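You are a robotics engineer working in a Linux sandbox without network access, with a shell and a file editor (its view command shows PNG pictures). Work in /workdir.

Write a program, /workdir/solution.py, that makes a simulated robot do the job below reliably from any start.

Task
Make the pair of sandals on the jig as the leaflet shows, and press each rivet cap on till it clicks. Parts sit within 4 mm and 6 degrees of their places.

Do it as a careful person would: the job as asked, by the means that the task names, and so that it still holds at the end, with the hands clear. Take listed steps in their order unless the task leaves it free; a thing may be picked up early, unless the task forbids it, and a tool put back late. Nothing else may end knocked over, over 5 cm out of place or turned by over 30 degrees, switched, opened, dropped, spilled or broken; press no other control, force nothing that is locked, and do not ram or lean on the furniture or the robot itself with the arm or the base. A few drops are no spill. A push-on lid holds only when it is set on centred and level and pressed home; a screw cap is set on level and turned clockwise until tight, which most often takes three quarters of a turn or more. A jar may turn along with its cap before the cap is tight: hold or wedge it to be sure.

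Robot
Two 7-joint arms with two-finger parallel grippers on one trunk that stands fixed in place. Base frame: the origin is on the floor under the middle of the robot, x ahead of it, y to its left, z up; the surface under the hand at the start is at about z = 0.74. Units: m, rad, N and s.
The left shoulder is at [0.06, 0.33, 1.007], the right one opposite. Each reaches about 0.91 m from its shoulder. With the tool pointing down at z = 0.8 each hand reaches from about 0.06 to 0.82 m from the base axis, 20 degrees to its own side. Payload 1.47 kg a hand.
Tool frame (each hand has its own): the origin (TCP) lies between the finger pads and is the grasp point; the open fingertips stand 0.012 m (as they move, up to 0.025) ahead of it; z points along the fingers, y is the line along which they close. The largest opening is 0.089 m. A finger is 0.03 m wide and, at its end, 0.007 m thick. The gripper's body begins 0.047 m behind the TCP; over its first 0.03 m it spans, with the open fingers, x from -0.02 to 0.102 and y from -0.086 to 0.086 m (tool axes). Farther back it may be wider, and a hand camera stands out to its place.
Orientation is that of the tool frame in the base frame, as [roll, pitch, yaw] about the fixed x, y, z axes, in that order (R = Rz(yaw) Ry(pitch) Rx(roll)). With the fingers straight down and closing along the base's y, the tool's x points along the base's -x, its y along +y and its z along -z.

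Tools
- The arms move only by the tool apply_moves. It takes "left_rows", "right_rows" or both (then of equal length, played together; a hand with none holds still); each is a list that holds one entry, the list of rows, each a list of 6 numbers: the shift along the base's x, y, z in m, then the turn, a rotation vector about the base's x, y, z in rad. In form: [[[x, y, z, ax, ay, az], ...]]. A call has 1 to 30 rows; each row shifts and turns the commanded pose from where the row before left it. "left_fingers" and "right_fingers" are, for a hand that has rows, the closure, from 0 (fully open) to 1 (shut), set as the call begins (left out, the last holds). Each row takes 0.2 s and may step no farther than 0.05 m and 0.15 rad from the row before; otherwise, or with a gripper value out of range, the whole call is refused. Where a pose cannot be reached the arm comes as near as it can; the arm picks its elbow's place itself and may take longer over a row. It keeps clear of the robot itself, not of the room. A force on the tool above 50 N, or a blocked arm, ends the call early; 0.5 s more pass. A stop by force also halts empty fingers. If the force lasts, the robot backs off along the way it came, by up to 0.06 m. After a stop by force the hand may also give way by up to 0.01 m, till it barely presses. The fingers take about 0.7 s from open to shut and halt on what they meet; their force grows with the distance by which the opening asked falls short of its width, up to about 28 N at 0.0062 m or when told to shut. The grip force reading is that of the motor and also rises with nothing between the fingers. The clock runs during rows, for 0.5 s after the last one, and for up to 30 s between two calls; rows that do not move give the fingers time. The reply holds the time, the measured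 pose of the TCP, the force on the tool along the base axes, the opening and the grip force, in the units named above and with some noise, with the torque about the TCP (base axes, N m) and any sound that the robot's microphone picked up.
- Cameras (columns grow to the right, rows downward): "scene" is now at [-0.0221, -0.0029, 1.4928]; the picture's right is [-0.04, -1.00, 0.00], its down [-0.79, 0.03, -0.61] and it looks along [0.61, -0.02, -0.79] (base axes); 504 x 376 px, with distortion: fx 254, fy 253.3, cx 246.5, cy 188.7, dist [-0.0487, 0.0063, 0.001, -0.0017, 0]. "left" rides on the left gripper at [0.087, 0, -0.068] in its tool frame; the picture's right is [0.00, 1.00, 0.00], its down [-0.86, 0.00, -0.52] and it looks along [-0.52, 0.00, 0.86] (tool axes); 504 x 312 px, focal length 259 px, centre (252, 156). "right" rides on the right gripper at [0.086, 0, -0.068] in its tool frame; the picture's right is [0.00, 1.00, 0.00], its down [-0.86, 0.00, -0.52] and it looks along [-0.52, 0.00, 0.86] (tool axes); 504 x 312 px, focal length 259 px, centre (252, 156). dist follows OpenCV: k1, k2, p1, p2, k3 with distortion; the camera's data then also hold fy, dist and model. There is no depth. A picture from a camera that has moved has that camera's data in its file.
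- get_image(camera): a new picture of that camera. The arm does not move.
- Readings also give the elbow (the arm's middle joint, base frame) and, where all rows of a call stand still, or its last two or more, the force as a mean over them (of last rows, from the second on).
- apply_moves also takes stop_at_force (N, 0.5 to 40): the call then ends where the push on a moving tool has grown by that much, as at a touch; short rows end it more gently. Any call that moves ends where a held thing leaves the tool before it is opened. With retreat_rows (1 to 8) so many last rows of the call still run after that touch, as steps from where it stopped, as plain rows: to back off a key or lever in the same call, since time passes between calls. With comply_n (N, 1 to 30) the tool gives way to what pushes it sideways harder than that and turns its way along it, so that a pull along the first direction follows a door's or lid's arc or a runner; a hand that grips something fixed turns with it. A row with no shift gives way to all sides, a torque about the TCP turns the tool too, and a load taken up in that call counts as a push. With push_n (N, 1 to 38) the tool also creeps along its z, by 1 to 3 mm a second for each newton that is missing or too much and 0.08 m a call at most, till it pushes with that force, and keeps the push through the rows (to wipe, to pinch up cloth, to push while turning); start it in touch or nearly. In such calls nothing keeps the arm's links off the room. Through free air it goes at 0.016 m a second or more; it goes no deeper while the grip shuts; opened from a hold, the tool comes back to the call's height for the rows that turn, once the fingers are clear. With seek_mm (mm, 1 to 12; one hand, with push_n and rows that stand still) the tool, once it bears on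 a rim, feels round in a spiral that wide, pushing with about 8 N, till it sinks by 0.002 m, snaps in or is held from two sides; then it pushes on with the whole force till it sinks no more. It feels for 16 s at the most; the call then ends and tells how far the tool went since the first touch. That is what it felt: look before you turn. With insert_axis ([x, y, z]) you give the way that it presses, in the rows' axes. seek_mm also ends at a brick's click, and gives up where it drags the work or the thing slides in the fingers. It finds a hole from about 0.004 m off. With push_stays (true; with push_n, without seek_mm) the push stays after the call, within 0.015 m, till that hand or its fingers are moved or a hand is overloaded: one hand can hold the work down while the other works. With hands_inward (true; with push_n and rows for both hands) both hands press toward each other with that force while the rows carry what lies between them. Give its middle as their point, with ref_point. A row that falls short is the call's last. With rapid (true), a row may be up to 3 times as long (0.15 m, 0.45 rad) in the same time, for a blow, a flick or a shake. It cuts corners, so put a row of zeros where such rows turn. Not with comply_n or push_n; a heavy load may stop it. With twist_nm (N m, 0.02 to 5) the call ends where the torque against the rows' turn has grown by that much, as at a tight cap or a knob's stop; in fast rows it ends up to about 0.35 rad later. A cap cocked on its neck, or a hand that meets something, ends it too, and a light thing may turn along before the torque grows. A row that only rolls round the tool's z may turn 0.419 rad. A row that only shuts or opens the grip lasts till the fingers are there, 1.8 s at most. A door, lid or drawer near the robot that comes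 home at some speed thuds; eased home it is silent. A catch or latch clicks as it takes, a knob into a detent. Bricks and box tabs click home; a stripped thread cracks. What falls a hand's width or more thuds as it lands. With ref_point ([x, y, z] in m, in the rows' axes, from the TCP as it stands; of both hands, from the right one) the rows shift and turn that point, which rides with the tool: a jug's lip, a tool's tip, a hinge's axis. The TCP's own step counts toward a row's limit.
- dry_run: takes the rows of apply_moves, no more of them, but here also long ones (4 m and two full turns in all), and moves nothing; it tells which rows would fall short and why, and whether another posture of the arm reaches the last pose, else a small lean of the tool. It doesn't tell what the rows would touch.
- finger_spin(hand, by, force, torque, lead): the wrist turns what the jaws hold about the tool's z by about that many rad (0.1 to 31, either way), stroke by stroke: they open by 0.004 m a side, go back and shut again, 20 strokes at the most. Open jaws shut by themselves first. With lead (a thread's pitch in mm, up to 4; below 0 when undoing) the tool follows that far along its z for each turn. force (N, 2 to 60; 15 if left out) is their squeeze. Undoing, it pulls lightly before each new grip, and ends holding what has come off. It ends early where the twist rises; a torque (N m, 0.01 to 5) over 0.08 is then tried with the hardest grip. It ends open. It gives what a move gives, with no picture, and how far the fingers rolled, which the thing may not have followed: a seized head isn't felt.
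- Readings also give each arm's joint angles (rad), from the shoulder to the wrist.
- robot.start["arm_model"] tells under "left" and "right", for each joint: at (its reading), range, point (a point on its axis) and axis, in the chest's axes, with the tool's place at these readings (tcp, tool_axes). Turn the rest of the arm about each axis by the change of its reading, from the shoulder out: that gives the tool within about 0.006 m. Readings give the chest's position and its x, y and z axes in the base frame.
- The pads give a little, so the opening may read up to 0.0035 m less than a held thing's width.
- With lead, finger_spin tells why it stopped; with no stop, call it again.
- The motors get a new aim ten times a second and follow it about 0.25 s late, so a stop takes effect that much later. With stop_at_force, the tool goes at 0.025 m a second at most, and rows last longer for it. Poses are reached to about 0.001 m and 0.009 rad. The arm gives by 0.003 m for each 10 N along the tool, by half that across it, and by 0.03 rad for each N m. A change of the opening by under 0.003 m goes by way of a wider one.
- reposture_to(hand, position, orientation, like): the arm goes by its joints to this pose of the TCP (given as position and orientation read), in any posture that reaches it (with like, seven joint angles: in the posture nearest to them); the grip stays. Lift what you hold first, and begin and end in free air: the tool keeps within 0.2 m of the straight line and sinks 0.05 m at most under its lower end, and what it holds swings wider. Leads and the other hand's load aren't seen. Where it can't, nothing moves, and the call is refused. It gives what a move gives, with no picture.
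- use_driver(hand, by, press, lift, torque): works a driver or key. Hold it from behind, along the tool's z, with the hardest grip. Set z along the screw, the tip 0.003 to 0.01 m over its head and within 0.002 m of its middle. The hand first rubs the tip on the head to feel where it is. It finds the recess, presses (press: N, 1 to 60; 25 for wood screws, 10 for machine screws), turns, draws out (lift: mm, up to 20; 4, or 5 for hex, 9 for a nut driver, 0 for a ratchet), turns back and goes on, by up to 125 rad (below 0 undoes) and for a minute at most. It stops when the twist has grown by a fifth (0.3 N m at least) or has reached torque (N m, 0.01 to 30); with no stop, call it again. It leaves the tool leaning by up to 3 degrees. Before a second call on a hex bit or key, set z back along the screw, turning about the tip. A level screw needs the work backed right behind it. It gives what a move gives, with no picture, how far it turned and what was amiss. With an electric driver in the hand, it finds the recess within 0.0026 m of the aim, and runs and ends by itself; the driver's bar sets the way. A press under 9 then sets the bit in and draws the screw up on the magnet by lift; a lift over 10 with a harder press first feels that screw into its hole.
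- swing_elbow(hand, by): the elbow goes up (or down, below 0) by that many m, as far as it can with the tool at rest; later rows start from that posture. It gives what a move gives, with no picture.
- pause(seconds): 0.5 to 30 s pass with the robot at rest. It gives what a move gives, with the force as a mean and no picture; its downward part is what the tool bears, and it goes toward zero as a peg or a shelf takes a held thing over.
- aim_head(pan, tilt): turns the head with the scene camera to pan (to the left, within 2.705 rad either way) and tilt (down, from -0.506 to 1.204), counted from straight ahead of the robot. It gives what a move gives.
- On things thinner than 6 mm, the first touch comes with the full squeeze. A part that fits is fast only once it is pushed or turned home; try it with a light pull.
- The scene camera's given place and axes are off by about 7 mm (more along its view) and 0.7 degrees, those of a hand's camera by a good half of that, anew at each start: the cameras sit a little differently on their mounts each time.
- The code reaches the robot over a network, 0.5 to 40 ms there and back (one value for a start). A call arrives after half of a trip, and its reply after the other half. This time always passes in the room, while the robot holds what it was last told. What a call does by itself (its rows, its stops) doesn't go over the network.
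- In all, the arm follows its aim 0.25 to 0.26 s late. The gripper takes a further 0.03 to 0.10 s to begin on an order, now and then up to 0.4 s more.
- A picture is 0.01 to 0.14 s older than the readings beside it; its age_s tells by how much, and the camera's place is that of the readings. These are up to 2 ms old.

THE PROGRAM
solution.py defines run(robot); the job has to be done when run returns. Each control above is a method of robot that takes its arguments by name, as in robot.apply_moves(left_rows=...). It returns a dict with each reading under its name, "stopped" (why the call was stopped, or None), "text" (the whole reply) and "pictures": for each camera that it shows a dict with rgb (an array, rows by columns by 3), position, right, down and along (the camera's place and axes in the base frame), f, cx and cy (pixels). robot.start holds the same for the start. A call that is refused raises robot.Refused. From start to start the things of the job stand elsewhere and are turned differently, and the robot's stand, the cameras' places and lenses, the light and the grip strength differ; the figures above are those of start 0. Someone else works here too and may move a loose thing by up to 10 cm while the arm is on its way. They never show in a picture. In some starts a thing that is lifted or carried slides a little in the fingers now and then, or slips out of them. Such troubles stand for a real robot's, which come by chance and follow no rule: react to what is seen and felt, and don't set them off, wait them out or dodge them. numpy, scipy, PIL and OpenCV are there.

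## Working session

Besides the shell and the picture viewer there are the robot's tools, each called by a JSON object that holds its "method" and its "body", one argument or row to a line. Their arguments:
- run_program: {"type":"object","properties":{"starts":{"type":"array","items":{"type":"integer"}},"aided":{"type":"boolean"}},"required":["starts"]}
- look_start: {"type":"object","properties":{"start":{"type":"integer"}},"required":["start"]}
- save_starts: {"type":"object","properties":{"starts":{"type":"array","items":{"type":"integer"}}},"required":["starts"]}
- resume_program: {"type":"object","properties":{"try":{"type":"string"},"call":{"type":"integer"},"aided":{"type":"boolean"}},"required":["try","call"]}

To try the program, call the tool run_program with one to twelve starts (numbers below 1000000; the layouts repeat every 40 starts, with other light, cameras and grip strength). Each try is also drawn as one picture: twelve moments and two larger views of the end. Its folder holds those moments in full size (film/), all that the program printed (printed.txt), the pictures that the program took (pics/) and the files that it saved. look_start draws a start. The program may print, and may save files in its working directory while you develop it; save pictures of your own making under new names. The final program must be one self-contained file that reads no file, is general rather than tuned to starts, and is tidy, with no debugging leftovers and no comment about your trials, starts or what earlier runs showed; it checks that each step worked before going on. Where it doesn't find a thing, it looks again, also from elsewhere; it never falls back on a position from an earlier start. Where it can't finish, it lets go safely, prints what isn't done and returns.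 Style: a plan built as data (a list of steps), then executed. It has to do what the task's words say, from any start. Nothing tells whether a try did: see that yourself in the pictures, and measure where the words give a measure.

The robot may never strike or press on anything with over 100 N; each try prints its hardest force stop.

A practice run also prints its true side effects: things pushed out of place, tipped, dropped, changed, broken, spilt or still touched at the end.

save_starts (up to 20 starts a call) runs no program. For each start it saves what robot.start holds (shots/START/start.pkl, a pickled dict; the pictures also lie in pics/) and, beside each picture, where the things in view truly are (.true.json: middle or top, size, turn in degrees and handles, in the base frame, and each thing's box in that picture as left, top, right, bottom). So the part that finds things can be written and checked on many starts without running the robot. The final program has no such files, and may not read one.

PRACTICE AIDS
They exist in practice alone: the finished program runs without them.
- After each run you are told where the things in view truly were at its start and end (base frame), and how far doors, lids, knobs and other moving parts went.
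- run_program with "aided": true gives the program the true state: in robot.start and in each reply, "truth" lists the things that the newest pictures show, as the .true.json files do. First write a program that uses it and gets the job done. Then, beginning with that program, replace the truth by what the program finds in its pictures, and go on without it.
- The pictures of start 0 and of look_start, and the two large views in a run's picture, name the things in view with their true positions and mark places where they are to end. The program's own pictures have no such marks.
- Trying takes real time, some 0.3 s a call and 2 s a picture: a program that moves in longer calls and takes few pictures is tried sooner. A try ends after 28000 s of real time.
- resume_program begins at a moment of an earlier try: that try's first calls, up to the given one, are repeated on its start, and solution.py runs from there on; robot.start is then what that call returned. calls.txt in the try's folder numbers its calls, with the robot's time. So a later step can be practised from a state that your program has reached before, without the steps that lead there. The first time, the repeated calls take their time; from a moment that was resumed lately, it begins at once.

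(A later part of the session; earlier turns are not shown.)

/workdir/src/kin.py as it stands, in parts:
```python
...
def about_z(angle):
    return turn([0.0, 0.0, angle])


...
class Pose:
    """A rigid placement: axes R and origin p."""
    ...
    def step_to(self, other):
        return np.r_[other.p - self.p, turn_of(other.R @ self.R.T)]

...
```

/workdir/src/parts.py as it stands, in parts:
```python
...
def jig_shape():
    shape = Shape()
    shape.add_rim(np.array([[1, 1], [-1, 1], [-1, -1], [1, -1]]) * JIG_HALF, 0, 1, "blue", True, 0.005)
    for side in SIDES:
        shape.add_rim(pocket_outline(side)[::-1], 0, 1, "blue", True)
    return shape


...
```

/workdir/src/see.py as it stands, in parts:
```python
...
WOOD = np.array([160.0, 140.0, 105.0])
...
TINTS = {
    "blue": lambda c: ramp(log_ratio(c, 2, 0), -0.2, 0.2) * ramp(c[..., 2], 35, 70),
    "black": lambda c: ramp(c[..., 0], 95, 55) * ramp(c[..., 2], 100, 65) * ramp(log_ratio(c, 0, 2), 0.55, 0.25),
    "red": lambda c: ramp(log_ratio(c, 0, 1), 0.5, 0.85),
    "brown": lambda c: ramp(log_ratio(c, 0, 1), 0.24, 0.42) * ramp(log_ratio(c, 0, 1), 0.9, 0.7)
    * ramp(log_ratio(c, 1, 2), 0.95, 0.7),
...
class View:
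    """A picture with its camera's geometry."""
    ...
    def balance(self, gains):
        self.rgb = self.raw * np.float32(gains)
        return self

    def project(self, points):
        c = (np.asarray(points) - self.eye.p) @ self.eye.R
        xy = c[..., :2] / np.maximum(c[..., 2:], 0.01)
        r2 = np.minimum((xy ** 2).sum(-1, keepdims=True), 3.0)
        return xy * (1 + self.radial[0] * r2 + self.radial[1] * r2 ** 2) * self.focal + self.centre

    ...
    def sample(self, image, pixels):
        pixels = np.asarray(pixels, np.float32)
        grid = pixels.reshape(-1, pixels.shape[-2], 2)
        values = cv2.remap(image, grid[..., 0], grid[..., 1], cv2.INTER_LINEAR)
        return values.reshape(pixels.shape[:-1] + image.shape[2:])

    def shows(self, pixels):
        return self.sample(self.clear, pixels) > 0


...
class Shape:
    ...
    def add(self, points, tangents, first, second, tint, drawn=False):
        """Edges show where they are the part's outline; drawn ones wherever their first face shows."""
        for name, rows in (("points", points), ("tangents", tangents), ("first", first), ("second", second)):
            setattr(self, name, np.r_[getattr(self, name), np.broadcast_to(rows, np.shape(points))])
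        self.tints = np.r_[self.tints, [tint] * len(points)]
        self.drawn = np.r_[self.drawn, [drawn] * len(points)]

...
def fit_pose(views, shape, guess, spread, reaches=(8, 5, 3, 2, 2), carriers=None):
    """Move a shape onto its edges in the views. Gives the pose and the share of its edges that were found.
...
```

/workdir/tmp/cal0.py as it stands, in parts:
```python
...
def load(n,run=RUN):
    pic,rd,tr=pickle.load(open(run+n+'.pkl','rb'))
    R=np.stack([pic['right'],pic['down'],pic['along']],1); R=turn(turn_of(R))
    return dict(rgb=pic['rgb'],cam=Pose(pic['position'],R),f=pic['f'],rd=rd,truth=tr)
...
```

```bash
cd /workdir; cat src/see.py; cat src/parts.py | cut -c1-220
```

```text
import cv2
from kin import *

# ---------------------------------------------------------------- pictures

LUMA = np.array([0.299, 0.587, 0.114], np.float32)
WOOD = np.array([160.0, 140.0, 105.0])
FINGER_HALF = 0.015


def ramp(x, low, high):
    return np.clip((x - low) / (high - low), 0, 1)


def log_ratio(rgb, a, b):
    return np.log((rgb[..., a] + 6) / (rgb[..., b] + 6))


# How much a white-balanced colour looks like each material, from 0 to 1.
TINTS = {
    "blue": lambda c: ramp(log_ratio(c, 2, 0), -0.2, 0.2) * ramp(c[..., 2], 35, 70),
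    "black": lambda c: ramp(c[..., 0], 95, 55) * ramp(c[..., 2], 100, 65) * ramp(log_ratio(c, 0, 2), 0.55, 0.25),
    "red": lambda c: ramp(log_ratio(c, 0, 1), 0.5, 0.85),
    "brown": lambda c: ramp(log_ratio(c, 0, 1), 0.24, 0.42) * ramp(log_ratio(c, 0, 1), 0.9, 0.7)
    * ramp(log_ratio(c, 1, 2), 0.95, 0.7),
    "brass": lambda c: ramp(log_ratio(c, 1, 2), 0.45, 0.8) * ramp(log_ratio(c, 0, 1), 0.65, 0.45),
    "cream": lambda c: 2.2 * np.log(c[..., 2] + 10) - 1.2 * np.log(c[..., 0] + 10),
    "light": lambda c: np.log(c @ LUMA + 20),
}


def tip_depth(opening):
    """How far the fingertips stand ahead of the TCP; the fingers swing on links."""
    return np.sqrt(0.055 ** 2 - (opening / 2 - 0.0088) ** 2) - 0.030


def box_corners(x, y, z):
    return np.array([[a, b, c] for a in x for b in y for c in z])


class View:
    """A picture with its camera's geometry."""

    def __init__(self, picture):
        axes = np.stack([picture["right"], picture["down"], picture["along"]], 1)
        self.given = self.eye = Pose(picture["position"], turn(turn_of(axes)))
        self.raw = self.rgb = np.asarray(picture["rgb"], np.float32)
        self.given_focal = self.focal = np.array([picture["f"], picture.get("fy", picture["f"])])
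        self.centre = np.array([picture["cx"], picture["cy"]]) - 0.5
        self.radial = np.array(picture.get("dist", [0.0, 0.0]))[:2]
        self.clear = np.ones(self.rgb.shape[:2], np.uint8)

    def correct(self, mount):
        """Apply a camera's mounting error: shift, turn and relative change of focal length."""
        self.eye = self.given @ Pose(mount[:3], turn(mount[3:6]))
        self.focal = self.given_focal * (1 + mount[6])
        return self

    def balance(self, gains):
        self.rgb = self.raw * np.float32(gains)
        return self

    def project(self, points):
        c = (np.asarray(points) - self.eye.p) @ self.eye.R
        xy = c[..., :2] / np.maximum(c[..., 2:], 0.01)
        r2 = np.minimum((xy ** 2).sum(-1, keepdims=True), 3.0)
        return xy * (1 + self.radial[0] * r2 + self.radial[1] * r2 ** 2) * self.focal + self.centre

    def hide(self, points, margin=3):
        """Mark what lies behind this convex body as unseen."""
        hull = cv2.convexHull(np.round(self.project(points)).astype(np.int32))
        cv2.fillConvexPoly(self.clear, hull, 0)
        cv2.polylines(self.clear, [hull], True, 0, 2 * margin)

    def hide_fingers(self, tool, opening, margin=3):
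        tip, gap = tip_depth(opening), opening / 2
        for side in (-1, 1):
            for half, inner, outer, near, far in ((FINGER_HALF, 0, 0.007, 0, 0.02), (0.016, 0, 0.012, 0.017, 0.05),
                                                  (0.02, 0, 0.021, 0.042, 0.075)):
                self.hide(tool(box_corners((-half, half), (side * (gap + inner), side * (gap + outer)),
                                           (tip - near, tip - far))), margin)
        return self

    def sample(self, image, pixels):
        pixels = np.asarray(pixels, np.float32)
        grid = pixels.reshape(-1, pixels.shape[-2], 2)
        values = cv2.remap(image, grid[..., 0], grid[..., 1], cv2.INTER_LINEAR)
        return values.reshape(pixels.shape[:-1] + image.shape[2:])

    def shows(self, pixels):
        return self.sample(self.clear, pixels) > 0


# ---------------------------------------------------------------- edge models

class Shape:
    """A rigid part as points on its edges, each with the normals of the two faces that meet there."""

    def __init__(self):
        self.points, self.tangents, self.first, self.second = (np.zeros((0, 3)) for _ in range(4))
        self.tints, self.drawn = np.zeros(0, "U8"), np.zeros(0, bool)
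        self.faces = []

    def add(self, points, tangents, first, second, tint, drawn=False):
        """Edges show where they are the part's outline; drawn ones wherever their first face shows."""
        for name, rows in (("points", points), ("tangents", tangents), ("first", first), ("second", second)):
            setattr(self, name, np.r_[getattr(self, name), np.broadcast_to(rows, np.shape(points))])
        self.tints = np.r_[self.tints, [tint] * len(points)]
        self.drawn = np.r_[self.drawn, [drawn] * len(points)]

    def add_rim(self, outline, height, facing, tint, drawn=False, step=0.003, frame=Pose(), closed=True):
        """The edge of a flat face that lies to the left of its outline and looks up (1) or down (-1)."""
        flat, along = resample(outline, step, closed)
        points, along = np.c_[flat, np.full(len(flat), height)], np.c_[along, np.zeros(len(flat))]
        self.add(frame(points), along @ frame.R.T, facing * frame.R[:, 2], np.cross(along, UP) @ frame.R.T, tint, drawn)

    def add_wall(self, outline, low, high, tint, count=3, frame=Pose(), closed=True):
        """The upright side of a prism: it shows an edge wherever it turns away from the camera."""
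        ring = np.c_[outline, np.zeros(len(outline))]
        normals = np.cross(unit(np.roll(ring, -1, 0) - ring), UP) @ frame.R.T
        inner = slice(None) if closed else slice(1, -1)
        for share in (np.arange(count) + 0.5) / count:
            self.add(frame(ring + UP * (low + share * (high - low)))[inner], frame.R[:, 2], normals[inner],
                     np.roll(normals, 1, 0)[inner], tint)

    def add_solid(self, outline, low, high, frame=Pose()):
        """A prism that hides what lies behind it."""
        bottom, top = (frame(np.c_[outline, np.full(len(outline), z)]) for z in (low, high))
        self.faces += [bottom[None], top[None], np.stack([bottom, top, np.roll(top, -1, 0), np.roll(bottom, -1, 0)], 1)]

    def silhouette(self, view, pose):
        mask = np.zeros(view.clear.shape, np.uint8)
        for faces in self.faces:
            for face in np.round(view.project(pose(faces)) * 16).astype(np.int32):
                cv2.fillPoly(mask, [face], 1, shift=4)
        return mask


def resample(outline, step, closed=True):
    """Evenly spaced points on a line, with its direction at each."""
    line = np.r_[outline, outline[:1]] if closed else np.asarray(outline)
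    run = np.r_[0, np.cumsum(np.linalg.norm(np.diff(line, axis=0), axis=1))]
    count = max(int(round(run[-1] / step)), 2)
    marks = (np.arange(count) + 0.5) * run[-1] / count
    before, points, after = (np.stack([np.interp(marks + d, run, axis) for axis in line.T], 1)
                             for d in (-0.3 * step, 0, 0.3 * step))
    return points, unit(after - before)


def circle(centre, radius, count=24):
    angles = np.arange(count) * 2 * np.pi / count
    return np.asarray(centre) + radius * np.c_[np.cos(angles), np.sin(angles)]


def visible_edges(view, shape, pose):
    """Indices, pixels and outward picture directions of the edge points that this view should show."""
    sight = unit(pose.inv()(view.eye.p) - shape.points)
    first, second = (sight * shape.first).sum(1), (sight * shape.second).sum(1)
    thin_wall = (second > 0) & (second < 0.25) & (shape.tints == "blue")
    index = np.flatnonzero(np.where(shape.drawn, (first > 0.1) & ~thin_wall, first * second < 0))
    if not len(index):
        return index, np.zeros((0, 2)), np.zeros((0, 2))
    points, drawn = shape.points[index], shape.drawn[index]
    outward = shape.second[index] + shape.first[index] * ~drawn[:, None]
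    pixels = view.project(pose(points))
    normals = unit(view.project(pose(points + 1e-4 * shape.tangents[index])) - pixels)[:, ::-1] * [1, -1]
    normals *= np.sign(((view.project(pose(points + 1e-4 * outward)) - pixels) * normals).sum(1))[:, None]
    keep = view.shows(pixels + 2 * normals) & view.shows(pixels - 2 * normals)
    if shape.faces:
        keep &= drawn | (view.sample(shape.silhouette(view, pose), pixels + 2.2 * normals) == 0)
    return index[keep], pixels[keep], normals[keep]


def match_edges(view, shape, pose, reach):
    """Search across each expected edge for the real one: indices, pixels found, directions and weights."""
    index, pixels, normals = visible_edges(view, shape, pose)
    if not len(index):
        return index, pixels, normals, np.zeros(0)
    offsets = np.arange(-reach - 2.5, reach + 2.6, 0.25)
    lines = pixels[:, None] + offsets[:, None] * normals[:, None]
    aside = normals[:, None, ::-1] * [0.7, -0.7]
    colours = (view.sample(view.rgb, lines + aside) + view.sample(view.rgb, lines - aside)) / 2
    likeness = np.zeros(colours.shape[:2], np.float32)
    for tint in set(shape.tints[index]):
        rows = shape.tints[index] == tint
        likeness[rows] = TINTS[tint](colours[rows])
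    seen = view.shows(lines)
    drop = np.minimum(likeness[:, 4:-16] - likeness[:, 16:-4], 0.8) * (seen[:, 4:-16] & seen[:, 16:-4])
    drop += 0.25 * np.minimum(likeness[:, 8:-12] - likeness[:, 12:-8], 0.8) * (drop > 0)
    best = (drop * (1 - 0.45 * (offsets[10:-10] / reach) ** 2)).argmax(1)
    rows = np.arange(len(index))
    around = colours[rows[:, None], best[:, None] + np.arange(21)]
    change = around[:, 4] - around[:, 16]
    grey = change @ LUMA
    axis = grey[:, None] * LUMA + 0.03 * (change - grey[:, None])
    level = np.einsum("nsc,nc->ns", around, axis)
    slope = level[:, :-4] - level[:, 4:]
    peak = slope[:, 4:-4].argmax(1) + 4
    crest = np.maximum(slope - 0.5 * slope[rows, peak][:, None], 0) * (np.abs(np.arange(17) - peak[:, None]) <= 4)
    shift = offsets[best + 2] + 0.25 * (crest @ np.arange(17)) / (crest.sum(1) + 1e-9)
    weights = ramp(drop[rows, best], 0.12, 0.45) * (crest.sum(1) > 0)
    return index, pixels + shift[:, None] * normals, normals, weights


def solve(misses, weights, values, prior, scale, steps=3):
    """Robust least squares: misses(values) in pixels; prior(values) in standard deviations."""
    probes = np.eye(len(values)) * 1e-5
    for _ in range(steps):
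        r, s = misses(values), prior(values)
        J = np.stack([misses(values + d) - r for d in probes], 1) / 1e-5
        S = np.stack([prior(values + d) - s for d in probes], 1) / 1e-5
        w = weights / (1 + (r / scale) ** 2) ** 2 / max(scale, 1.0) ** 2
        values = values - np.linalg.solve(J.T @ (w[:, None] * J) + S.T @ S, J.T @ (w * r) + S.T @ s)
    return values


def fit_pose(views, shape, guess, spread, reaches=(8, 5, 3, 2, 2), carriers=None):
    """Move a shape onto its edges in the views. Gives the pose and the share of its edges that were found.

    spread is how far the guess may be off, along and about its outer axes. With carriers (one pose for
    each view) the guess and the result are counted in the carrier's frame.
    """
    carriers = carriers or [Pose()] * len(views)
    step = np.zeros(6)

    def misses(values):
        pose = guess.nudged(values)
        return np.concatenate([((view.project((carrier @ pose)(shape.points[index])) - found) * normals).sum(1)
                               for view, carrier, (index, found, normals, _) in zip(views, carriers, matches)])

    for reach in reaches:
        matches = [match_edges(view, shape, carrier @ guess.nudged(step), reach)
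                   for view, carrier in zip(views, carriers)]
        weights = np.concatenate([match[3] for match in matches])
        if weights.sum() < 8:
            return guess, 0.0
        step = solve(misses, weights, step, lambda values: values / spread, max(0.5 * reach, 0.9))
    return guess.nudged(step), float(np.mean(weights * ramp(np.abs(misses(step)), 1.6, 0.8)))
from see import *

# ---------------------------------------------------------------- the parts
# Sandal axes: x from heel to toe, y to the left, z up from the underside. Outlines are the left foot's, in 0.1 mm.

OUTLINE = np.reshape([
    -997, 48, -997, -44, -986, -88, -976, -117, -962, -145, -945, -171, -922, -193, -858, -234, -799, -251,
    -572, -252, -498, -242, -470, -244, -457, -249, -435, -267, -420, -290, -414, -319, -411, -393, -408, -409,
    -394, -437, -372, -460, -345, -476, -313, -482, -282, -478, -254, -465, -231, -444, -215, -418, -208, -389,
    -206, -361, -208, -286, -205, -256, -201, -240, -185, -213, -173, -203, -147, -190, -118, -186, -89, -186,
    -17, -200, 136, -260, 283, -334, 306, -353, 323, -382, 331, -452, 342, -480, 361, -505, 388, -521, 402, -527,
    434, -531, 465, -525, 492, -510, 514, -487, 528, -459, 536, -415, 542, -402, 557, -377, 568, -369, 609, -352,
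    696, -328, 766, -300, 833, -266, 910, -218, 958, -181, 968, -169, 997, -114, 997, 67, 993, 83, 967, 121,
    945, 142, 847, 212, 783, 251, 676, 304, 592, 337, 565, 351, 545, 373, 534, 401, 530, 446, 515, 488, 494, 509,
    470, 525, 427, 534, 398, 529, 370, 516, 359, 507, 340, 483, 334, 470, 319, 413, 311, 399, 301, 386, 273, 370,
    245, 361, 156, 346, 98, 332, -31, 292, -101, 282, -102, 315, -112, 326, -127, 328, -137, 341, -151, 347,
    -188, 335, -205, 355, -214, 417, -229, 442, -250, 462, -261, 471, -290, 480, -320, 481, -349, 475, -363, 468,
    -387, 449, -403, 422, -412, 393, -415, 333, -425, 306, -443, 283, -469, 268, -484, 264, -620, 262, -650, 265,
    -710, 263, -799, 254, -842, 240, -870, 227, -908, 203, -942, 172, -960, 148, -975, 121], (-1, 2)) * 1e-4
LINER = np.reshape([
    -957, 32, -959, -28, -957, -43, -940, -101, -918, -140, -898, -162, -886, -172, -834, -202, -790, -213,
    -655, -215, -565, -213, -506, -203, -389, -175, -330, -166, -181, -149, -92, -147, -5, -162, 149, -223,
    296, -297, 311, -299, 626, -299, 671, -296, 741, -270, 835, -222, 909, -172, 932, -152, 941, -140, 955, -114,
    957, -99, 956, 65, 940, 89, 910, 121, 811, 188, 665, 265, 581, 298, 567, 301, 132, 297, 45, 273, -12, 254,
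    -85, 238, -129, 230, -249, 220, -323, 218, -413, 219, -533, 226, -608, 227, -713, 223, -743, 218, -787, 214,
    -845, 197, -894, 164, -916, 143, -931, 117, -948, 76], (-1, 2)) * 1e-4
SIDES = {"left": 1, "right": -1}
POSTS = np.array([[0.043, 0.043], [0.043, -0.043], [-0.031, 0.038], [-0.031, -0.038]])
POST_RADIUS, POST_TOP, HOLE_RADIUS = 0.0023, 0.030, 0.0033
SOLE_HEIGHT, BED_HEIGHT, EAR_HEIGHT, EAR_RADIUS = 0.0118, 0.010, 0.0024, 0.009
CAP_RADIUS, CAP_WALL, CAP_HEIGHT, CAP_BORE = 0.0064, 0.0077, 0.009, 0.0026
STRAPS = {  # half span, height and width of the arch; place along the sandal; half distance of the holes
    "red": (0.0315, 0.0286, 0.026, 0.043, 0.043),
    "brown": (0.0267, 0.0466, 0.020, -0.031, 0.038),
}
JIG_HALF, JIG_HEIGHT, POCKET_Y, POCKET_DEPTH, POCKET_PLAY = (0.118, 0.128), 0.020, 0.062, 0.003, 0.001
BOARD_HEIGHT = 0.009


def for_side(outline, side):
    return outline if side == "left" else (outline * [1, -1])[::-1]


def jig_shape():
    shape = Shape()
    shape.add_rim(np.array([[1, 1], [-1, 1], [-1, -1], [1, -1]]) * JIG_HALF, 0, 1, "blue", True, 0.005)
    for side in SIDES:
        shape.add_rim(pocket_outline(side)[::-1], 0, 1, "blue", True)
    return shape


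def pocket_outline(side):
    points, along = resample(for_side(OUTLINE, side), 0.001)
    return points + POCKET_PLAY * along[:, ::-1] * [1, -1] + [0, SIDES[side] * POCKET_Y]


def add_posts(shape, low):
    for post in POSTS:
        shape.add_wall(circle(post, POST_RADIUS, 36), low, POST_TOP - 0.002, "brass", 4)
        shape.add_rim(circle(post, 0.0014), POST_TOP - 0.0005, 1, "brass", step=0.0012)
        shape.add_solid(circle(post, POST_RADIUS - 0.0004, 8), SOLE_HEIGHT, POST_TOP - 0.001)


def sole_shape(side, sunk=0.0):
    shape, outline = Shape(), for_side(OUTLINE, side)
    shape.add_rim(outline, SOLE_HEIGHT - 0.0003, 1, "black")
    shape.add_rim(outline, sunk + 0.0004, -1, "black")
    shape.add_solid(outline, sunk + 0.0004, SOLE_HEIGHT - 0.0003)
    add_posts(shape, SOLE_HEIGHT + 0.004)
    return shape


def footbed_shape(side, holes=True):
    shape = Shape()
    shape.add_rim(for_side(LINER, side), BED_HEIGHT + 0.0002, 1, "cream", True, 0.0025)
    for post in POSTS if holes else ():
        shape.add_rim(circle(post, HOLE_RADIUS + 0.0001)[::-1], BED_HEIGHT - 0.0002, 1, "light", True, 0.0013)
    shape.add_solid(for_side(OUTLINE, side), 0, BED_HEIGHT)
    return shape


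def strap_shape(colour, holes=True):
    span, height, width, _, hole = STRAPS[colour]
    shape, band = Shape(), Pose(R=[[0, 0, 1], [1, 0, 0], [0, 1, 0]])
    arc = np.c_[np.cos(np.linspace(0, np.pi, 25)), np.sin(np.linspace(0, np.pi, 25))]
    outer, inner = (np.r_[[[a, 0]], arc * [a, b - 0.0035] + [0, 0.0035], [[-a, 0]]]
                    for a, b in ((span, height), (span - 0.0027, height - 0.0027)))
    for line in (outer, inner[::-1]):
        shape.add_wall(line, -width / 2, width / 2, colour, 5, band, False)
        for facing in (-1, 1):
            shape.add_rim(line, facing * width / 2, facing, colour, step=0.0025, frame=band, closed=False)
    shape.add_solid(np.r_[outer, inner[::-1]], -width / 2, width / 2, band)
    ear = np.r_[[[EAR_RADIUS, span]], arc[::2] * EAR_RADIUS + [0, hole], [[-EAR_RADIUS, span]]]
    eye = circle([0, hole], HOLE_RADIUS, 16)[::-1]
    for end in (Pose(), Pose(R=about_z(np.pi))):
        for facing, z in ((-1, 0), (1, EAR_HEIGHT)):
            shape.add_rim(ear, z, facing, colour, step=0.0018, frame=end, closed=False)
            if holes:
                shape.add_rim(eye, z, facing, colour, step=0.0013, frame=end)
        shape.add_solid(np.r_[ear, ear[:1], eye, eye[:1]], 0, EAR_HEIGHT, end)
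    return shape


def cap_shape():
    """Counted from the middle of its wall, with z toward the closed end."""
    shape, ring = Shape(), circle([0, 0], CAP_RADIUS, 32)
    for facing in (-1, 1):
        shape.add_rim(ring, facing * CAP_WALL / 2, facing, "brass", step=0.001)
    shape.add_wall(ring, -CAP_WALL / 2, CAP_WALL / 2, "brass", 6)
    return shape
```

```bash
cd /workdir; cat tmp/dev.py; cat tmp/cal1.py; cat tmp/tr.py; cat tmp/mont.py; sed -n '/^class B/,$p' solution.py
```

```text
import sys,pickle,glob,time; sys.path[:0]=['/workdir/src','/workdir/tmp']
from see import *
np.set_printoptions(precision=4,suppress=True,linewidth=170)
RUN='/workdir/runs/008_start0/'
def loadv(n,cal=None,run=RUN):
    pic,rd,tr=pickle.load(open(run+n+'.pkl','rb'))
    v=View(pic)
    h=min(('left','right'),key=lambda h:np.linalg.norm(np.array(rd[h+'_position'])-pic['position']))
    v.tool=Pose(rd[h+'_position'],Rotation.from_euler('xyz',rd[h+'_orientation']).as_matrix()); v.h=h; v.rd=rd
    if cal: v.correct(cal[h][0]).balance(cal[h][1])
    v.hide_fingers(v.tool,rd[h+'_width'])
    return v
def rect(v,F,x0,x1,y0,y1,res=0.0002):
    X,Y=np.meshgrid(np.arange(x0,x1,res),np.arange(y1,y0,-res))
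    uv=v.project(F(np.stack([X,Y,X*0],-1))).astype(np.float32)
    return cv2.remap(v.rgb,uv[...,0],uv[...,1],cv2.INTER_CUBIC)
def save(im,n='a'): cv2.imwrite(f'/workdir/tmp/{n}.png',np.clip(im,0,255).astype(np.uint8)[...,::-1])
def overlay(v,shape,pose,sc=3,pad=15,reach=2,size=None):
    i,px,n=visible_edges(v,shape,pose); _,fd,_,w=match_edges(v,shape,pose,reach)
    a=v.project(pose(shape.points)); lo=np.maximum(a.min(0)-pad,0).astype(int); hi=np.minimum(a.max(0)+pad,v.rgb.shape[1::-1]).astype(int)
    if (hi<=lo+2).any(): return np.zeros((size or 10,size or 10,3),np.uint8)
    if size: sc=size/(hi-lo).max()
    c=v.rgb*(0.7+0.3*v.clear[...,None])+(1-v.clear[...,None])*[0,0,40]
    im=cv2.resize(np.clip(c[lo[1]:hi[1],lo[0]:hi[0]],0,255).astype(np.uint8),None,fx=sc,fy=sc,interpolation=cv2.INTER_CUBIC)
    for p,f,ww in zip(px,fd,w): cv2.circle(im,tuple(np.round(((p-lo+0.5)*sc-0.5)*16).astype(int)),22,(0,255,0) if ww>0.5 and np.linalg.norm(p-f)<1.2 else (255,0,255),-1,cv2.LINE_AA,4)
    return im
def tile(ims,cols):
    h=max(i.shape[0] for i in ims); w=max(i.shape[1] for i in ims)
    M=np.zeros((h*((len(ims)+cols-1)//cols),w*cols,3),np.float32)
    for k,i in enumerate(ims): M[k//cols*h:k//cols*h+i.shape[0],k%cols*w:k%cols*w+i.shape[1]]=i
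    return M
def contour(mask,x0,y1,res,pt):
    cs=cv2.findContours(mask.astype(np.uint8),cv2.RETR_LIST,cv2.CHAIN_APPROX_NONE)[0]
    cs=[np.c_[x0+c[:,0,0]*res,y1-c[:,0,1]*res] for c in cs if len(c)>300]
    cs=[c for c in cs if cv2.pointPolygonTest(np.float32(c),pt,False)>0]
    c=min(cs,key=len)
    return c if cv2.contourArea(np.float32(c),True)>0 else c[::-1]
from dev import *
from scipy.ndimage import gaussian_filter1d
c0=pickle.load(open('/workdir/tmp/cal0.pkl','rb'))
cal={}
for h in c0:
    v=loadv(f'jig_{h}0'); w=np.median(v.raw[5:50,150:350].reshape(-1,3),0); g=WOOD/w; print(g); cal[h]=[c0[h][:7],g/g[1]]
J=Pose([0.6404,0.0053,0.769],about_z(-0.004))
v=loadv('jig_right5',cal); im=rect(v,J,-0.12,0.12,-0.13,0.13)
m=cv2.morphologyEx(((im[...,2]-im[...,0]*0.9>0)|(rect(type('o',(),dict(rgb=1-v.clear.astype(np.float32),project=v.project)),J,-0.12,0.12,-0.13,0.13)>0.5)).astype(np.uint8),cv2.MORPH_OPEN,np.ones((5,5)))
out=resample(gaussian_filter1d(contour(m,-0.12,0.13,0.0002,(0,0.06)),4,axis=0,mode='wrap'),0.0015)[0]
V={h:[loadv(f'jig_{h}{i}',cal) for i in range(9)] for h in cal}
half=np.array([0.118,0.128])
def jig(out):
    S=Shape(); S.add_rim(np.array([[1,1],[-1,1],[-1,-1],[1,-1]])*half,0,1,'blue',True,0.004); n0=len(S.points)
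    t=unit(np.roll(out,-1,0)-np.roll(out,1,0)); t=np.c_[t,0*t[:,0]]; P=np.c_[out,0*t[:,0]]; N=-np.cross(t,UP)
    S.add(P,t,UP,N,'blue',True); S.add(P*[1,-1,1],t*[1,-1,1],UP,N*[1,-1,1],'blue',True)
    return S,n0,N
for it in range(6):
    S,n0,N=jig(out); acc=np.zeros((len(out),2))
    for h in cal:
        M=[match_edges(v.correct(cal[h][0]),S,J,3 if it<2 else 2) for v in V[h]]
        W=np.concatenate([m[3] for m in M])
        def miss(x):
            P=J.nudged(x[7:13])
            return np.concatenate([((v.correct(x[:7]).project(P(S.points[i]+S.second[i]*x[13]))-f)*n).sum(1) for v,(i,f,n,w) in zip(V[h],M)])
        x=solve(miss,W,np.r_[cal[h][0],np.zeros(7)],lambda x:x/0.02,0.7,5); cal[h][0]=x[:7]; e=miss(x)
        print(it,h,x*1e3,'med',np.median(np.abs(e[W>0.5])).round(3))
        k=0
        for v,(i,f,n,w) in zip(V[h],M):
            P=J.nudged(x[7:13]); v.correct(x[:7]); a=v.project(P(S.points[i])); g=((v.project(P(S.points[i]+S.second[i]*1e-4))-a)*n).sum(1)/1e-4
            ee=e[k:k+len(i)]; k+=len(i); r=i>=n0; ww=(w/(1+(ee/0.8)**2))[r]; j=(i[r]-n0)%len(out)
            np.add.at(acc[:,0],j,-ww*g[r]*ee[r]); np.add.at(acc[:,1],j,ww*g[r]**2)
            if it==5: print('%.2f'%np.median(np.abs(ee[w>.5])),end=' ')
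        if h=='left': J=J.nudged(x[7:13]*[.5,.5,.5,0,0,.5])
    d=gaussian_filter1d(acc[:,0]/(acc[:,1]+1e4),0.7,mode='wrap'); out=out+N[:,:2]*d[:,None]; out=resample(out,0.0015)[0]
print(J.p,J.yaw,out.min(0),out.max(0))
pickle.dump((cal,out,J),open('/workdir/tmp/cal1.pkl','wb'))
save(tile([overlay(V['right'][i],jig(out)[0],J,1.5) for i in (1,7)],2))
import json,collections
import numpy as np
def truth(s):
    out=[]
    for c in ('scene','left','right'):
        for t in json.load(open(f'/workdir/shots/{s}/pics/000_{c}.true.json'))['things']:
            if not any(o['name']==t['name'] and o['centre']==t['centre'] for o in out): out.append(t)
    return out
if __name__=='__main__':
    by=collections.defaultdict(list)
    for s in range(40):
        T=truth(s)
        if len(T)!=16: print(s,len(T),collections.Counter(t['name'] for t in T))
        for t in T: by[t['name']].append((s,t))
    for n,l in by.items():
        c=np.array([t['centre'] for s,t in l])
        print(n,len(l),c.min(0),c.max(0),set(tuple(t['size']) for s,t in l))
        if 'cap' in n:
            print([(s,t['tilt'],t['centre']) for s,t in l if t['tilt']>0])
        elif 'strap' in n:
            print([(s,t['tilt'],t['centre'],t['yaw']) for s,t in l if t['tilt']>0 or t['centre'][0]>0.56 or t['centre'][0]<0.40])
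        else: print([(s,t['centre'][0],t['centre'][1],t['yaw'])+((t['tilt'],) if t['tilt'] else ()) for s,t in l])
import sys
from PIL import Image
def mont(files,out,cols=2,sc=2):
    ims=[Image.open(f).convert('RGB') for f in files]
    w=int(max(i.width for i in ims)*sc); h=int(max(i.height for i in ims)*sc)
    M=Image.new('RGB',(cols*w,((len(ims)+cols-1)//cols)*h))
    for k,i in enumerate(ims): M.paste(i.resize((int(i.width*sc),int(i.height*sc)),Image.LANCZOS),((k%cols)*w,(k//cols)*h))
    M.save(out)
if __name__=='__main__':
    mont(sys.argv[4:],sys.argv[1],int(sys.argv[2]),float(sys.argv[3]))
class B:
    def __init__(s,robot):
        s.r=robot; s.last=robot.start
        s.ch={h:Chain(robot.start['arm_model'][h],np.array(robot.start['chest position'])) for h in('left','right')}
    def pose(s,h): return Pose(s.last[h+'_position'], Rotation.from_euler('xyz',s.last[h+'_orientation']).as_matrix())
    def fly(s,h,P):
        c=s.ch[h]; q=c.postures(P); q0=np.array(s.last[h+'_joint angles'])
        if not len(q): print('unreachable',P.p); return False
        q=q[(c.strain(q)+0.02*np.abs(q-q0).sum(1)).argmin()]
        t=time.time(); t0=s.last['time']
        try: s.last=s.r.reposture_to(hand=h,position=P.p.tolist(),orientation=Rotation.from_matrix(P.R).as_euler('xyz').tolist(),like=q.tolist())
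        except s.r.Refused as e: print('refused',e); return False
        print('fly',h,P.p,'err',np.round(P.step_to(s.pose(h))*1e3,1),'dq',np.round(s.last[h+'_joint angles']-q,2),'moved',np.round(np.abs(q-q0).max(),2),s.last['stopped'],round(s.last['time']-t0,1),round(time.time()-t,1),{k:v for k,v in s.last.items() if k not in s.r.start and 'allow' not in k and k!='truth'})
        return True
    def rows(s,h,d,n=1,hold=0):
        s.last=s.r.apply_moves(**{h+'_rows':[[list(map(float,np.array(d)/n))]*n+[[0.]*6]*hold]})
    def look(s,h,tgt,dist,yaw,tilt,name,safe=0.86):
        R=attitude(yaw,tilt)
        p=np.array(tgt)-R@np.array([-0.517,0,0.856])*dist-R@np.array([0.086,0,-0.068])
        dz=max(0,safe-p[2])
        if not s.fly(h,Pose(p+UP*dz,R)): return
        s.rows(h,[0,0,-dz,0,0,0],2,2)
        print('   ',name,np.round(Pose(p,R).step_to(s.pose(h))*1e3,1))
        s.snap(h,name)
        if dz: s.rows(h,[0,0,dz,0,0,0],2)
    def snap(s,cam,name):
        r=s.r.get_image(camera=cam)
        pic=dict(r['pictures'][cam])
        pickle.dump((pic,{k:v for k,v in s.last.items() if k!='pictures'},r.get('truth')),open(f'{name}.pkl','wb'))
        Image.fromarray(pic['rgb']).save(f'{name}.png')
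def run(robot):
    b=B(robot); D=np.radians
    J=[0.64,0.005,0.769]
    b.fly('left',Pose([0.35,0.40,1.0],attitude(0.5)))
    for h,sg in (('right',-1),('left',1)):
        for i,(t,d,yaw,tilt) in enumerate([([0.6,0,0.769],0.24,0,0.2),(J,0.22,0,0),(J,0.22,0,-0.3),(J,0.2,90,0.54),(J,0.22,90,0),(J,0.24,180,0.54),(J,0.24,180,0.1),([0.64,sg*0.06,0.769],0.17,180,0.54),(J,0.22,-45,0.0)]):
            b.look(h,t,d,D(yaw)*sg,tilt,f'jig_{h}{i}')
        if h=='right':
            for i,(t,d,yaw,tilt) in enumerate([([0.65,-0.2,0.76],0.2,-90,0.54),([0.61,-0.2,0.76],0.17,-180,0.54),([0.69,-0.2,0.76],0.17,-180,0.54),([0.65,-0.2,0.76],0.17,0,-0.4),([0.65,-0.2,0.76],0.17,-90,-0.2)]):
                b.look(h,t,d,D(yaw),tilt,f'sole{i}')
            for i,(t,d,yaw,tilt) in enumerate([([0.65,-0.332,0.76],0.19,-90,0.2),([0.61,-0.332,0.76],0.16,-180,0.54),([0.69,-0.332,0.76],0.16,-180,0.54),([0.65,-0.332,0.76],0.17,0,-0.4),([0.65,-0.332,0.76],0.17,-90,-0.2)]):
                b.look(h,t,d,D(yaw),tilt,f'bed{i}')
            for i,(d,yaw,tilt) in enumerate([(0.15,0,0.54),(0.13,0,0),(0.13,0,-0.3),(0.13,-90,0)]):
                b.look(h,[0.457,-0.189,0.754],d,D(yaw),tilt,f'cap{i}')
            b.fly(h,Pose([0.35,-0.33,1.0],attitude(-0.5)))
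    h='left'
    for i,(d,yaw,tilt) in enumerate([(0.19,5,0.54),(0.17,5,0),(0.17,5,-0.5),(0.17,95,0),(0.17,50,-0.2)]):
        b.look(h,[0.474,0.165,0.765],d,D(yaw),tilt,f'brown{i}')
    for i,(d,yaw,tilt) in enumerate([(0.17,119,0.54),(0.16,119,0),(0.16,119,-0.3),(0.16,29,0),(0.16,-61,-0.5),(0.16,70,-0.2)]):
        b.look(h,[0.464,0.377,0.76],d,D(yaw),tilt,f'red{i}')
    for i,(d,yaw,tilt) in enumerate([(0.15,0,0.54),(0.13,0,0),(0.13,0,-0.3),(0.13,90,0),(0.13,180,0)]):
        b.look(h,[0.41,0.059,0.746],d,D(yaw),tilt,f'side{i}')
```

View /workdir/start0/pics/000_scene.png

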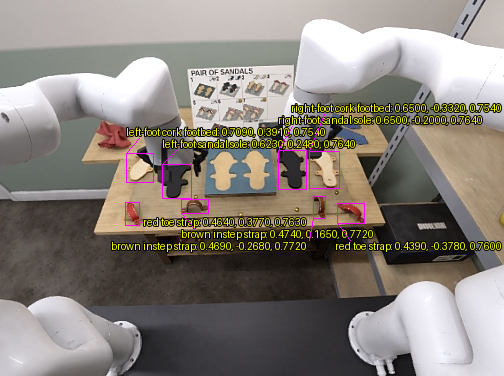

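```bash
cd /workdir; ls runs/008_start0 runs/007_start0 runs/007_start16 runs/004_start0 | tr '\n' ' '; ls shots/0 shots/0/pics; python3 -c "
import json
print(json.dumps(json.load(open('shots/0/pics/000_scene.true.json')))[:3000])"; python3 tmp/mont.py tmp/a.png 3 0.9 runs/008_start0/{jig_left0,jig_left5,sole0,bed1,brown1,red2,cap1,side1,side3}.png
```

```text
runs/004_start0: bed.pkl bed.png brown.pkl brown.png calls.txt cap.pkl cap.png capside.pkl capside.png film film.png fing0.25.pkl fing0.25.png fing0.5.pkl fing0.5.png fing0.75.pkl fing0.75.png fing0.9.pkl fing0.9.png fing1.0.pkl fing1.0.png jig.pkl jig.png jigR.pkl jigR.png leaf0.pkl leaf0.png leaf1.pkl leaf1.png leaf2.pkl leaf2.png leaf3.pkl leaf3.png leaf4.pkl leaf4.png pics printed.txt red.pkl red.png s0.pkl s0.png sole.pkl sole.png solution.py  runs/007_start0: calls.txt film film.png pics printed.txt room0.pkl room0.png room1.pkl room1.png room2.pkl room2.png room3.pkl room3.png solution.py  runs/007_start16: calls.txt film film.png pics printed.txt room0.pkl room0.png room1.pkl room1.png room2.pkl room2.png room3.pkl room3.png solution.py  runs/008_start0: bed0.pkl bed0.png bed1.pkl bed1.png bed2.pkl bed2.png bed3.pkl bed3.png bed4.pkl bed4.png brown0.pkl brown0.png brown1.pkl brown1.png brown2.pkl brown2.png brown3.pkl brown3.png brown4.pkl brown4.png calls.txt cap0.pkl cap0.png cap1.pkl cap1.png cap2.pkl cap2.png cap3.pkl cap3.png film film.png jig_left0.pkl jig_left0.png jig_left1.pkl jig_left1.png jig_left2.pkl jig_left2.png jig_left3.pkl jig_left3.png jig_left4.pkl jig_left4.png jig_left5.pkl jig_left5.png jig_left6.pkl jig_left6.png jig_left7.pkl jig_left7.png jig_left8.pkl jig_left8.png jig_right0.pkl jig_right0.png jig_right1.pkl jig_right1.png jig_right2.pkl jig_right2.png jig_right3.pkl jig_right3.png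 jig_right4.pkl jig_right4.png jig_right5.pkl jig_right5.png jig_right6.pkl jig_right6.png jig_right7.pkl jig_right7.png jig_right8.pkl jig_right8.png pics printed.txt red0.pkl red0.png red1.pkl red1.png red2.pkl red2.png red3.pkl red3.png red4.pkl red4.png red5.pkl red5.png side0.pkl side0.png side1.pkl side1.png side2.pkl side2.png side3.pkl side3.png side4.pkl side4.png sole0.pkl sole0.png sole1.pkl sole1.png sole2.pkl sole2.png sole3.pkl sole3.png sole4.pkl sole4.png solution.py shots/0:
pics
start.pkl

shots/0/pics:
000_left.json
000_left.png
000_left.true.json
000_right.json
000_right.png
000_right.true.json
000_scene.json
000_scene.png
000_scene.true.json
{"time_s": 0.0, "things": [{"name": "left-foot sandal sole", "centre": [0.623, 0.248, 0.764], "size": [0.107, 0.2, 0.03], "yaw": -91.0, "tilt": 0, "foot_top_z": [0.749, 0.779], "box": [162, 164, 191, 198]}, {"name": "left-foot cork footbed", "centre": [0.709, 0.391, 0.754], "size": [0.106, 0.2, 0.01], "yaw": 83.0, "tilt": 0, "foot_top_z": [0.749, 0.759], "box": [126, 153, 153, 182]}, {"name": "red toe strap", "centre": [0.464, 0.377, 0.763], "size": [0.104, 0.026, 0.029], "yaw": 29.0, "tilt": 0, "foot_top_z": [0.749, 0.778], "box": [125, 202, 139, 225]}, {"name": "brown instep strap", "centre": [0.474, 0.165, 0.772], "size": [0.094, 0.02, 0.047], "yaw": -85.0, "tilt": 0, "foot_top_z": [0.749, 0.796], "box": [181, 199, 208, 213]}, {"name": "right-foot sandal sole", "centre": [0.65, -0.2, 0.764], "size": [0.107, 0.2, 0.03], "yaw": -90.0, "tilt": 0, "foot_top_z": [0.749, 0.779], "box": [278, 150, 306, 189]}, {"name": "right-foot cork footbed", "centre": [0.65, -0.332, 0.754], "size": [0.106, 0.2, 0.01], "yaw": -90.0, "tilt": 0, "foot_top_z": [0.749, 0.759], "box": [309, 151, 339, 188]}, {"name": "red toe strap", "centre":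 [0.439, -0.378, 0.76], "size": [0.104, 0.026, 0.029], "yaw": -132.0, "tilt": 6, "foot_top_z": [0.74, 0.78], "box": [337, 203, 364, 223]}, {"name": "brown instep strap", "centre": [0.469, -0.268, 0.772], "size": [0.094, 0.02, 0.047], "yaw": -173.0, "tilt": 0, "foot_top_z": [0.749, 0.796], "box": [313, 196, 325, 218]}, {"name": "rivet cap", "centre": [0.415, -0.016, 0.745], "size": [0.013, 0.013, 0.009], "yaw": 85.0, "tilt": 0, "foot_top_z": [0.74, 0.749]}, {"name": "rivet cap", "centre": [0.408, 0.161, 0.745], "size": [0.013, 0.013, 0.009], "yaw": 162.0, "tilt": 0, "foot_top_z": [0.74, 0.749]}, {"name": "rivet cap", "centre": [0.525, 0.166, 0.754], "size": [0.013, 0.013, 0.009], "yaw": -128.0, "tilt": 0, "foot_top_z": [0.749, 0.758]}, {"name": "rivet cap", "centre": [0.444, 0.006, 0.754], "size": [0.013, 0.013, 0.009], "yaw": -84.0, "tilt": 0, "foot_top_z": [0.749, 0.758]}, {"name": "rivet cap", "centre": [0.431, -0.08, 0.745], "size": [0.013, 0.013, 0.009], "yaw": -12.0, "tilt": 0, "foot_top_z": [0.74, 0.749]}, {"name": "rivet cap", "centre": [0.525, -0.346, 0.754], "size": [0.013, 0.013, 0.009], "yaw": -124.0, "tilt": 0, "foot_top_z": [0.749, 0.758]}, {"name": "rivet cap", "centre": [0.41, 0.059, 0.746], "size": [0.013, 0.013, 0.009], "yaw": -83.0, "tilt": 85, "foot_top_z": [0.738, 0.755]}, {"name": "rivet cap", "centre": [0.457, -0.189, 0.754], "size": [0.013, 0.013, 0.009], "yaw": -112.0, "tilt": 0, "foot_top_z": [0.749, 0.758]}]}
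```

View /workdir/tmp/a.png

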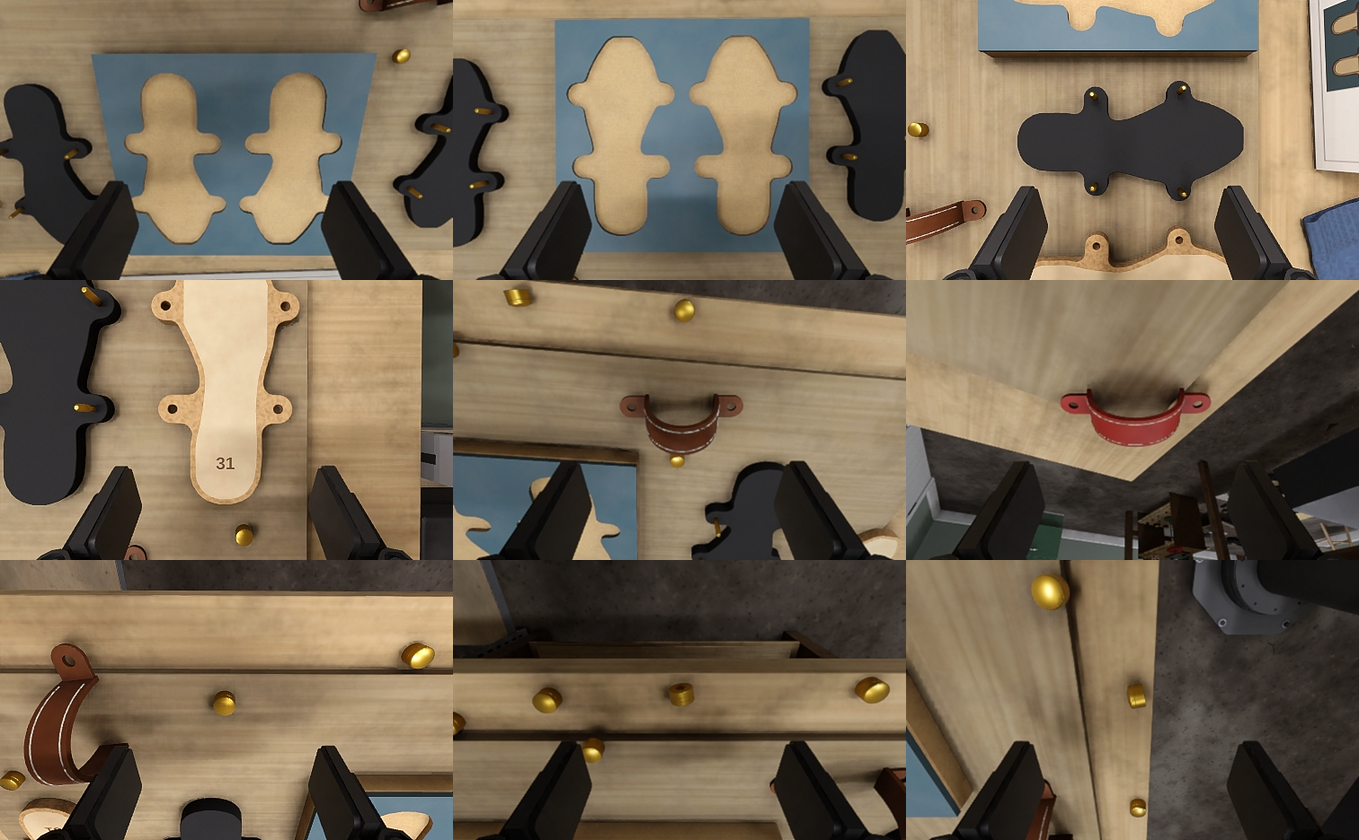

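```bash
cd /workdir; python3 - <<'E'
import re
s=open('src/see.py').read()
s=s.replace('''    def hide(self, points, margin=3):''','''    def on_level(self, pixel, height):
        """The point at this height that a pixel of a hand camera shows."""
        ray = self.eye.R @ np.r_[(pixel - self.centre) / self.focal, 1.0]
        return self.eye.p + ray * (height - self.eye.p[2]) / min(ray[2], -0.05)

    def hide(self, points, margin=3):''')
open('src/see.py','w').write(s)
E
cat > src/find.py <<'E'
from parts import *

# ---------------------------------------------------------------- finding things


class TopView:
    """Pictures laid out on a level plane, for finding flat outlines."""

    def __init__(self, views, corner, size, height, cell=0.003):
        self.corner, self.cell, self.height = np.array(corner[:2]), cell, height
        x, y = np.meshgrid(*(low + np.arange(0, length, cell) for low, length in zip(self.corner, size)))
        grid = np.stack([x, y, np.full_like(x, height)], -1)
        self.layers = []
        for view in views:
            pixels = view.project(grid)
            self.layers.append((view.sample(cv2.GaussianBlur(view.rgb, (0, 0), 0.6), pixels), view.shows(pixels)))

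    def usual_colour(self):
        return np.median(np.concatenate([rgb[shown] for rgb, shown in self.layers]), 0)

    def slopes(self, tint):
        """The direction in which the tint grows, at full length where it does so clearly."""
        total, count = 0.0, 0.0
        for rgb, shown in self.layers:
            level = cv2.GaussianBlur(np.float32(TINTS[tint](rgb)), (0, 0), 1.0)
            slope = np.stack(np.gradient(level)[::-1], -1)
            shown = cv2.erode(np.uint8(shown), np.ones((5, 5)))[..., None]
            total = total + shown * slope / np.maximum(np.linalg.norm(slope, axis=-1, keepdims=True), 0.04)
            count = count + shown
        return np.float32(total / np.maximum(count, 1))

    def search(self, shape, tint, yaws, count=3):
        """The best places of a shape's upper outline, as poses."""
        rows = (shape.tints == tint) & (shape.first[:, 2] > 0.9)
        points, inward = shape.points[rows], -shape.second[rows]
        half = int(np.linalg.norm(points[:, :2], axis=1).max() / self.cell) + 2
        slopes = cv2.copyMakeBorder(self.slopes(tint), half, half, half, half, cv2.BORDER_CONSTANT)
        found = []
        for yaw in yaws:
            R = about_z(yaw)
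            column, row = (np.round((points @ R.T)[:, :2] / self.cell).astype(int) + half).T
            stencil = np.zeros((2 * half + 1, 2 * half + 1, 2), np.float32)
            np.add.at(stencil, (row, column), (inward @ R.T)[:, :2])
            _, score, _, place = cv2.minMaxLoc(cv2.matchTemplate(slopes, stencil, cv2.TM_CCORR))
            origin = np.r_[self.corner + self.cell * np.array(place), self.height - points[0, 2]]
            found.append((score / len(points), Pose(origin, R)))
        best = []
        for score, pose in sorted(found, key=lambda item: -item[0]):
            if score > 0.25 and all(np.abs(pose.step_to(other) * [1, 1, 1, 0, 0, 0.05]).max() > 0.02 for other in best):
                best.append(pose)
        return best[:count]


def find_jig(view, height):
    """The jig in a picture of the head camera, or None."""
    view.balance(WOOD / TopView([view], (0.35, -0.4), (0.35, 0.8), height).usual_colour())
    top, shape = TopView([view], (0.15, -0.5), (0.8, 1.0), height), jig_shape()
    fits = [fit_pose([view], shape, guess, np.r_[0.01, 0.01, 0.001, 0.002, 0.002, 0.05], (3, 2))
            for guess in top.search(shape, "blue", np.radians(np.arange(-30, 31, 3)))]
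    return max((fit for fit in fits if fit[1] > 0.45), key=lambda fit: fit[1], default=(None,))[0]
E
cat > tmp/t.py <<'E'
from dev import *
from find import *
for s in range(40):
    st=pickle.load(open(f'/workdir/shots/{s}/start.pkl','rb'))
    if s==0: print(np.array(st['arm_model']['left']['range']).T, st.keys())
    v=View(st['pictures']['scene']); t=time.time()
    J=find_jig(v,0.769)
    print(s,None if J is None else (J.p,round(J.yaw,3),round(fit_pose([v],jig_shape(),J,np.ones(6)*1e-3,(2,))[1],2)),round(time.time()-t,2))
E
python3 tmp/t.py
```

```text
[[-3.0543 -2.0246 -3.0543 -0.0524 -3.0543 -1.6581 -3.0543]
 [ 3.0543  2.0595  3.0543  3.1591  3.0543  3.1067  3.0543]] dict_keys(['stopped', 'text', 'time', 'left_position', 'left_orientation', 'left_wrist_force', 'left_ft_torque', 'left_width', 'left_grasp_force', 'left_joint angles', 'left_elbow', 'right_position', 'right_orientation', 'right_wrist_force', 'right_ft_torque', 'right_width', 'right_grasp_force', 'right_joint angles', 'right_elbow', 'chest position', 'chest axes', 'head pan, tilt', 'pictures', 'arm_model'])
0 (array([ 0.6351, -0.0013,  0.7689]), np.float64(0.0), 0.98) 0.95
1 (array([ 0.5857, -0.0425,  0.7687]), np.float64(0.002), 0.97) 0.99
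2 (array([0.5757, 0.0562, 0.7667]), np.float64(0.0), 0.97) 1.04
3 (array([ 0.4745, -0.0391,  0.7691]), np.float64(-0.006), 0.98) 0.63
4 (array([ 0.6459, -0.0054,  0.7705]), np.float64(-0.004), 0.9) 0.9
5 (array([ 0.5417, -0.0008,  0.7688]), np.float64(-0.003), 0.99) 0.58
6 (array([0.6507, 0.0091, 0.7702]), np.float64(-0.001), 0.98) 0.82
7 (array([0.5855, 0.0654, 0.7681]), np.float64(0.004), 0.96) 0.88
8 (array([0.5706, 0.0486, 0.7672]), np.float64(-0.004), 0.95) 0.58
9 (array([0.5494, 0.0056, 0.7704]), np.float64(0.001), 0.98) 0.55
10 (array([0.544 , 0.0019, 0.7696]), np.float64(0.011), 0.98) 0.56
11 (array([0.4886, 0.0595, 0.7674]), np.float64(0.008), 0.98) 0.54
12 (array([0.5912, 0.0581, 0.7678]), np.float64(0.001), 0.92) 0.56
13 (array([ 0.541 , -0.0483,  0.7712]), np.float64(-0.001), 0.97) 0.72
14 (array([ 0.4332, -0.0396,  0.7662]), np.float64(-0.005), 0.98) 0.76
15 (array([ 0.6466, -0.0017,  0.769 ]), np.float64(0.002), 0.96) 0.79
16 (array([0.4371, 0.0642, 0.7685]), np.float64(0.011), 0.98) 1.09
17 (array([0.5912, 0.059 , 0.7669]), np.float64(0.009), 0.96) 1.15
18 (array([0.5973, 0.003 , 0.768 ]), np.float64(0.015), 0.96) 0.56
19 (array([0.5721, 0.0759, 0.7674]), np.float64(-0.001), 0.97) 1.34
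20 (array([ 0.4873, -0.0003,  0.7669]), np.float64(-0.001), 0.98) 1.42
21 (array([ 0.5276, -0.0036,  0.7653]), np.float64(-0.009), 0.95) 0.68
22 (array([ 0.5911, -0.0529,  0.7698]), np.float64(-0.013), 0.98) 0.77
23 (array([0.5821, 0.0033, 0.7681]), np.float64(-0.001), 0.98) 0.96
24 (array([0.5368, 0.0023, 0.7688]), np.float64(0.01), 0.99) 0.73
25 (array([ 0.4495, -0.0373,  0.7678]), np.float64(-0.001), 0.98) 0.77
26 (array([ 0.5967, -0.0541,  0.7665]), np.float64(-0.003), 0.98) 0.7
27 (array([0.5366, 0.0159, 0.7684]), np.float64(-0.003), 0.98) 1.23
28 (array([ 0.4988, -0.0491,  0.771 ]), np.float64(-0.006), 0.99) 0.78
29 (array([0.6429, 0.0171, 0.7692]), np.float64(-0.008), 0.99) 0.8
30 (array([0.4863, 0.046 , 0.7699]), np.float64(0.003), 0.98) 0.99
31 (array([0.5841, 0.0411, 0.7678]), np.float64(0.01), 0.99) 0.92
32 (array([ 0.5404, -0.0404,  0.7704]), np.float64(-0.004), 0.99) 0.94
33 (array([ 0.4474, -0.0363,  0.7702]), np.float64(-0.005), 0.98) 0.81
34 (array([0.5436, 0.0601, 0.7722]), np.float64(-0.009), 0.97) 0.74
35 (array([0.444 , 0.0019, 0.7699]), np.float64(-0.008), 0.99) 0.85
36 (array([0.5466, 0.0545, 0.768 ]), np.float64(-0.007), 0.98) 0.99
37 (array([0.5784, 0.0479, 0.7675]), np.float64(-0.003), 0.98) 1.04
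38 (array([0.5367, 0.0103, 0.7652]), np.float64(-0.006), 0.98) 0.58
39 (array([0.537 , 0.0454, 0.7665]), np.float64(0.006), 0.98) 0.6
```

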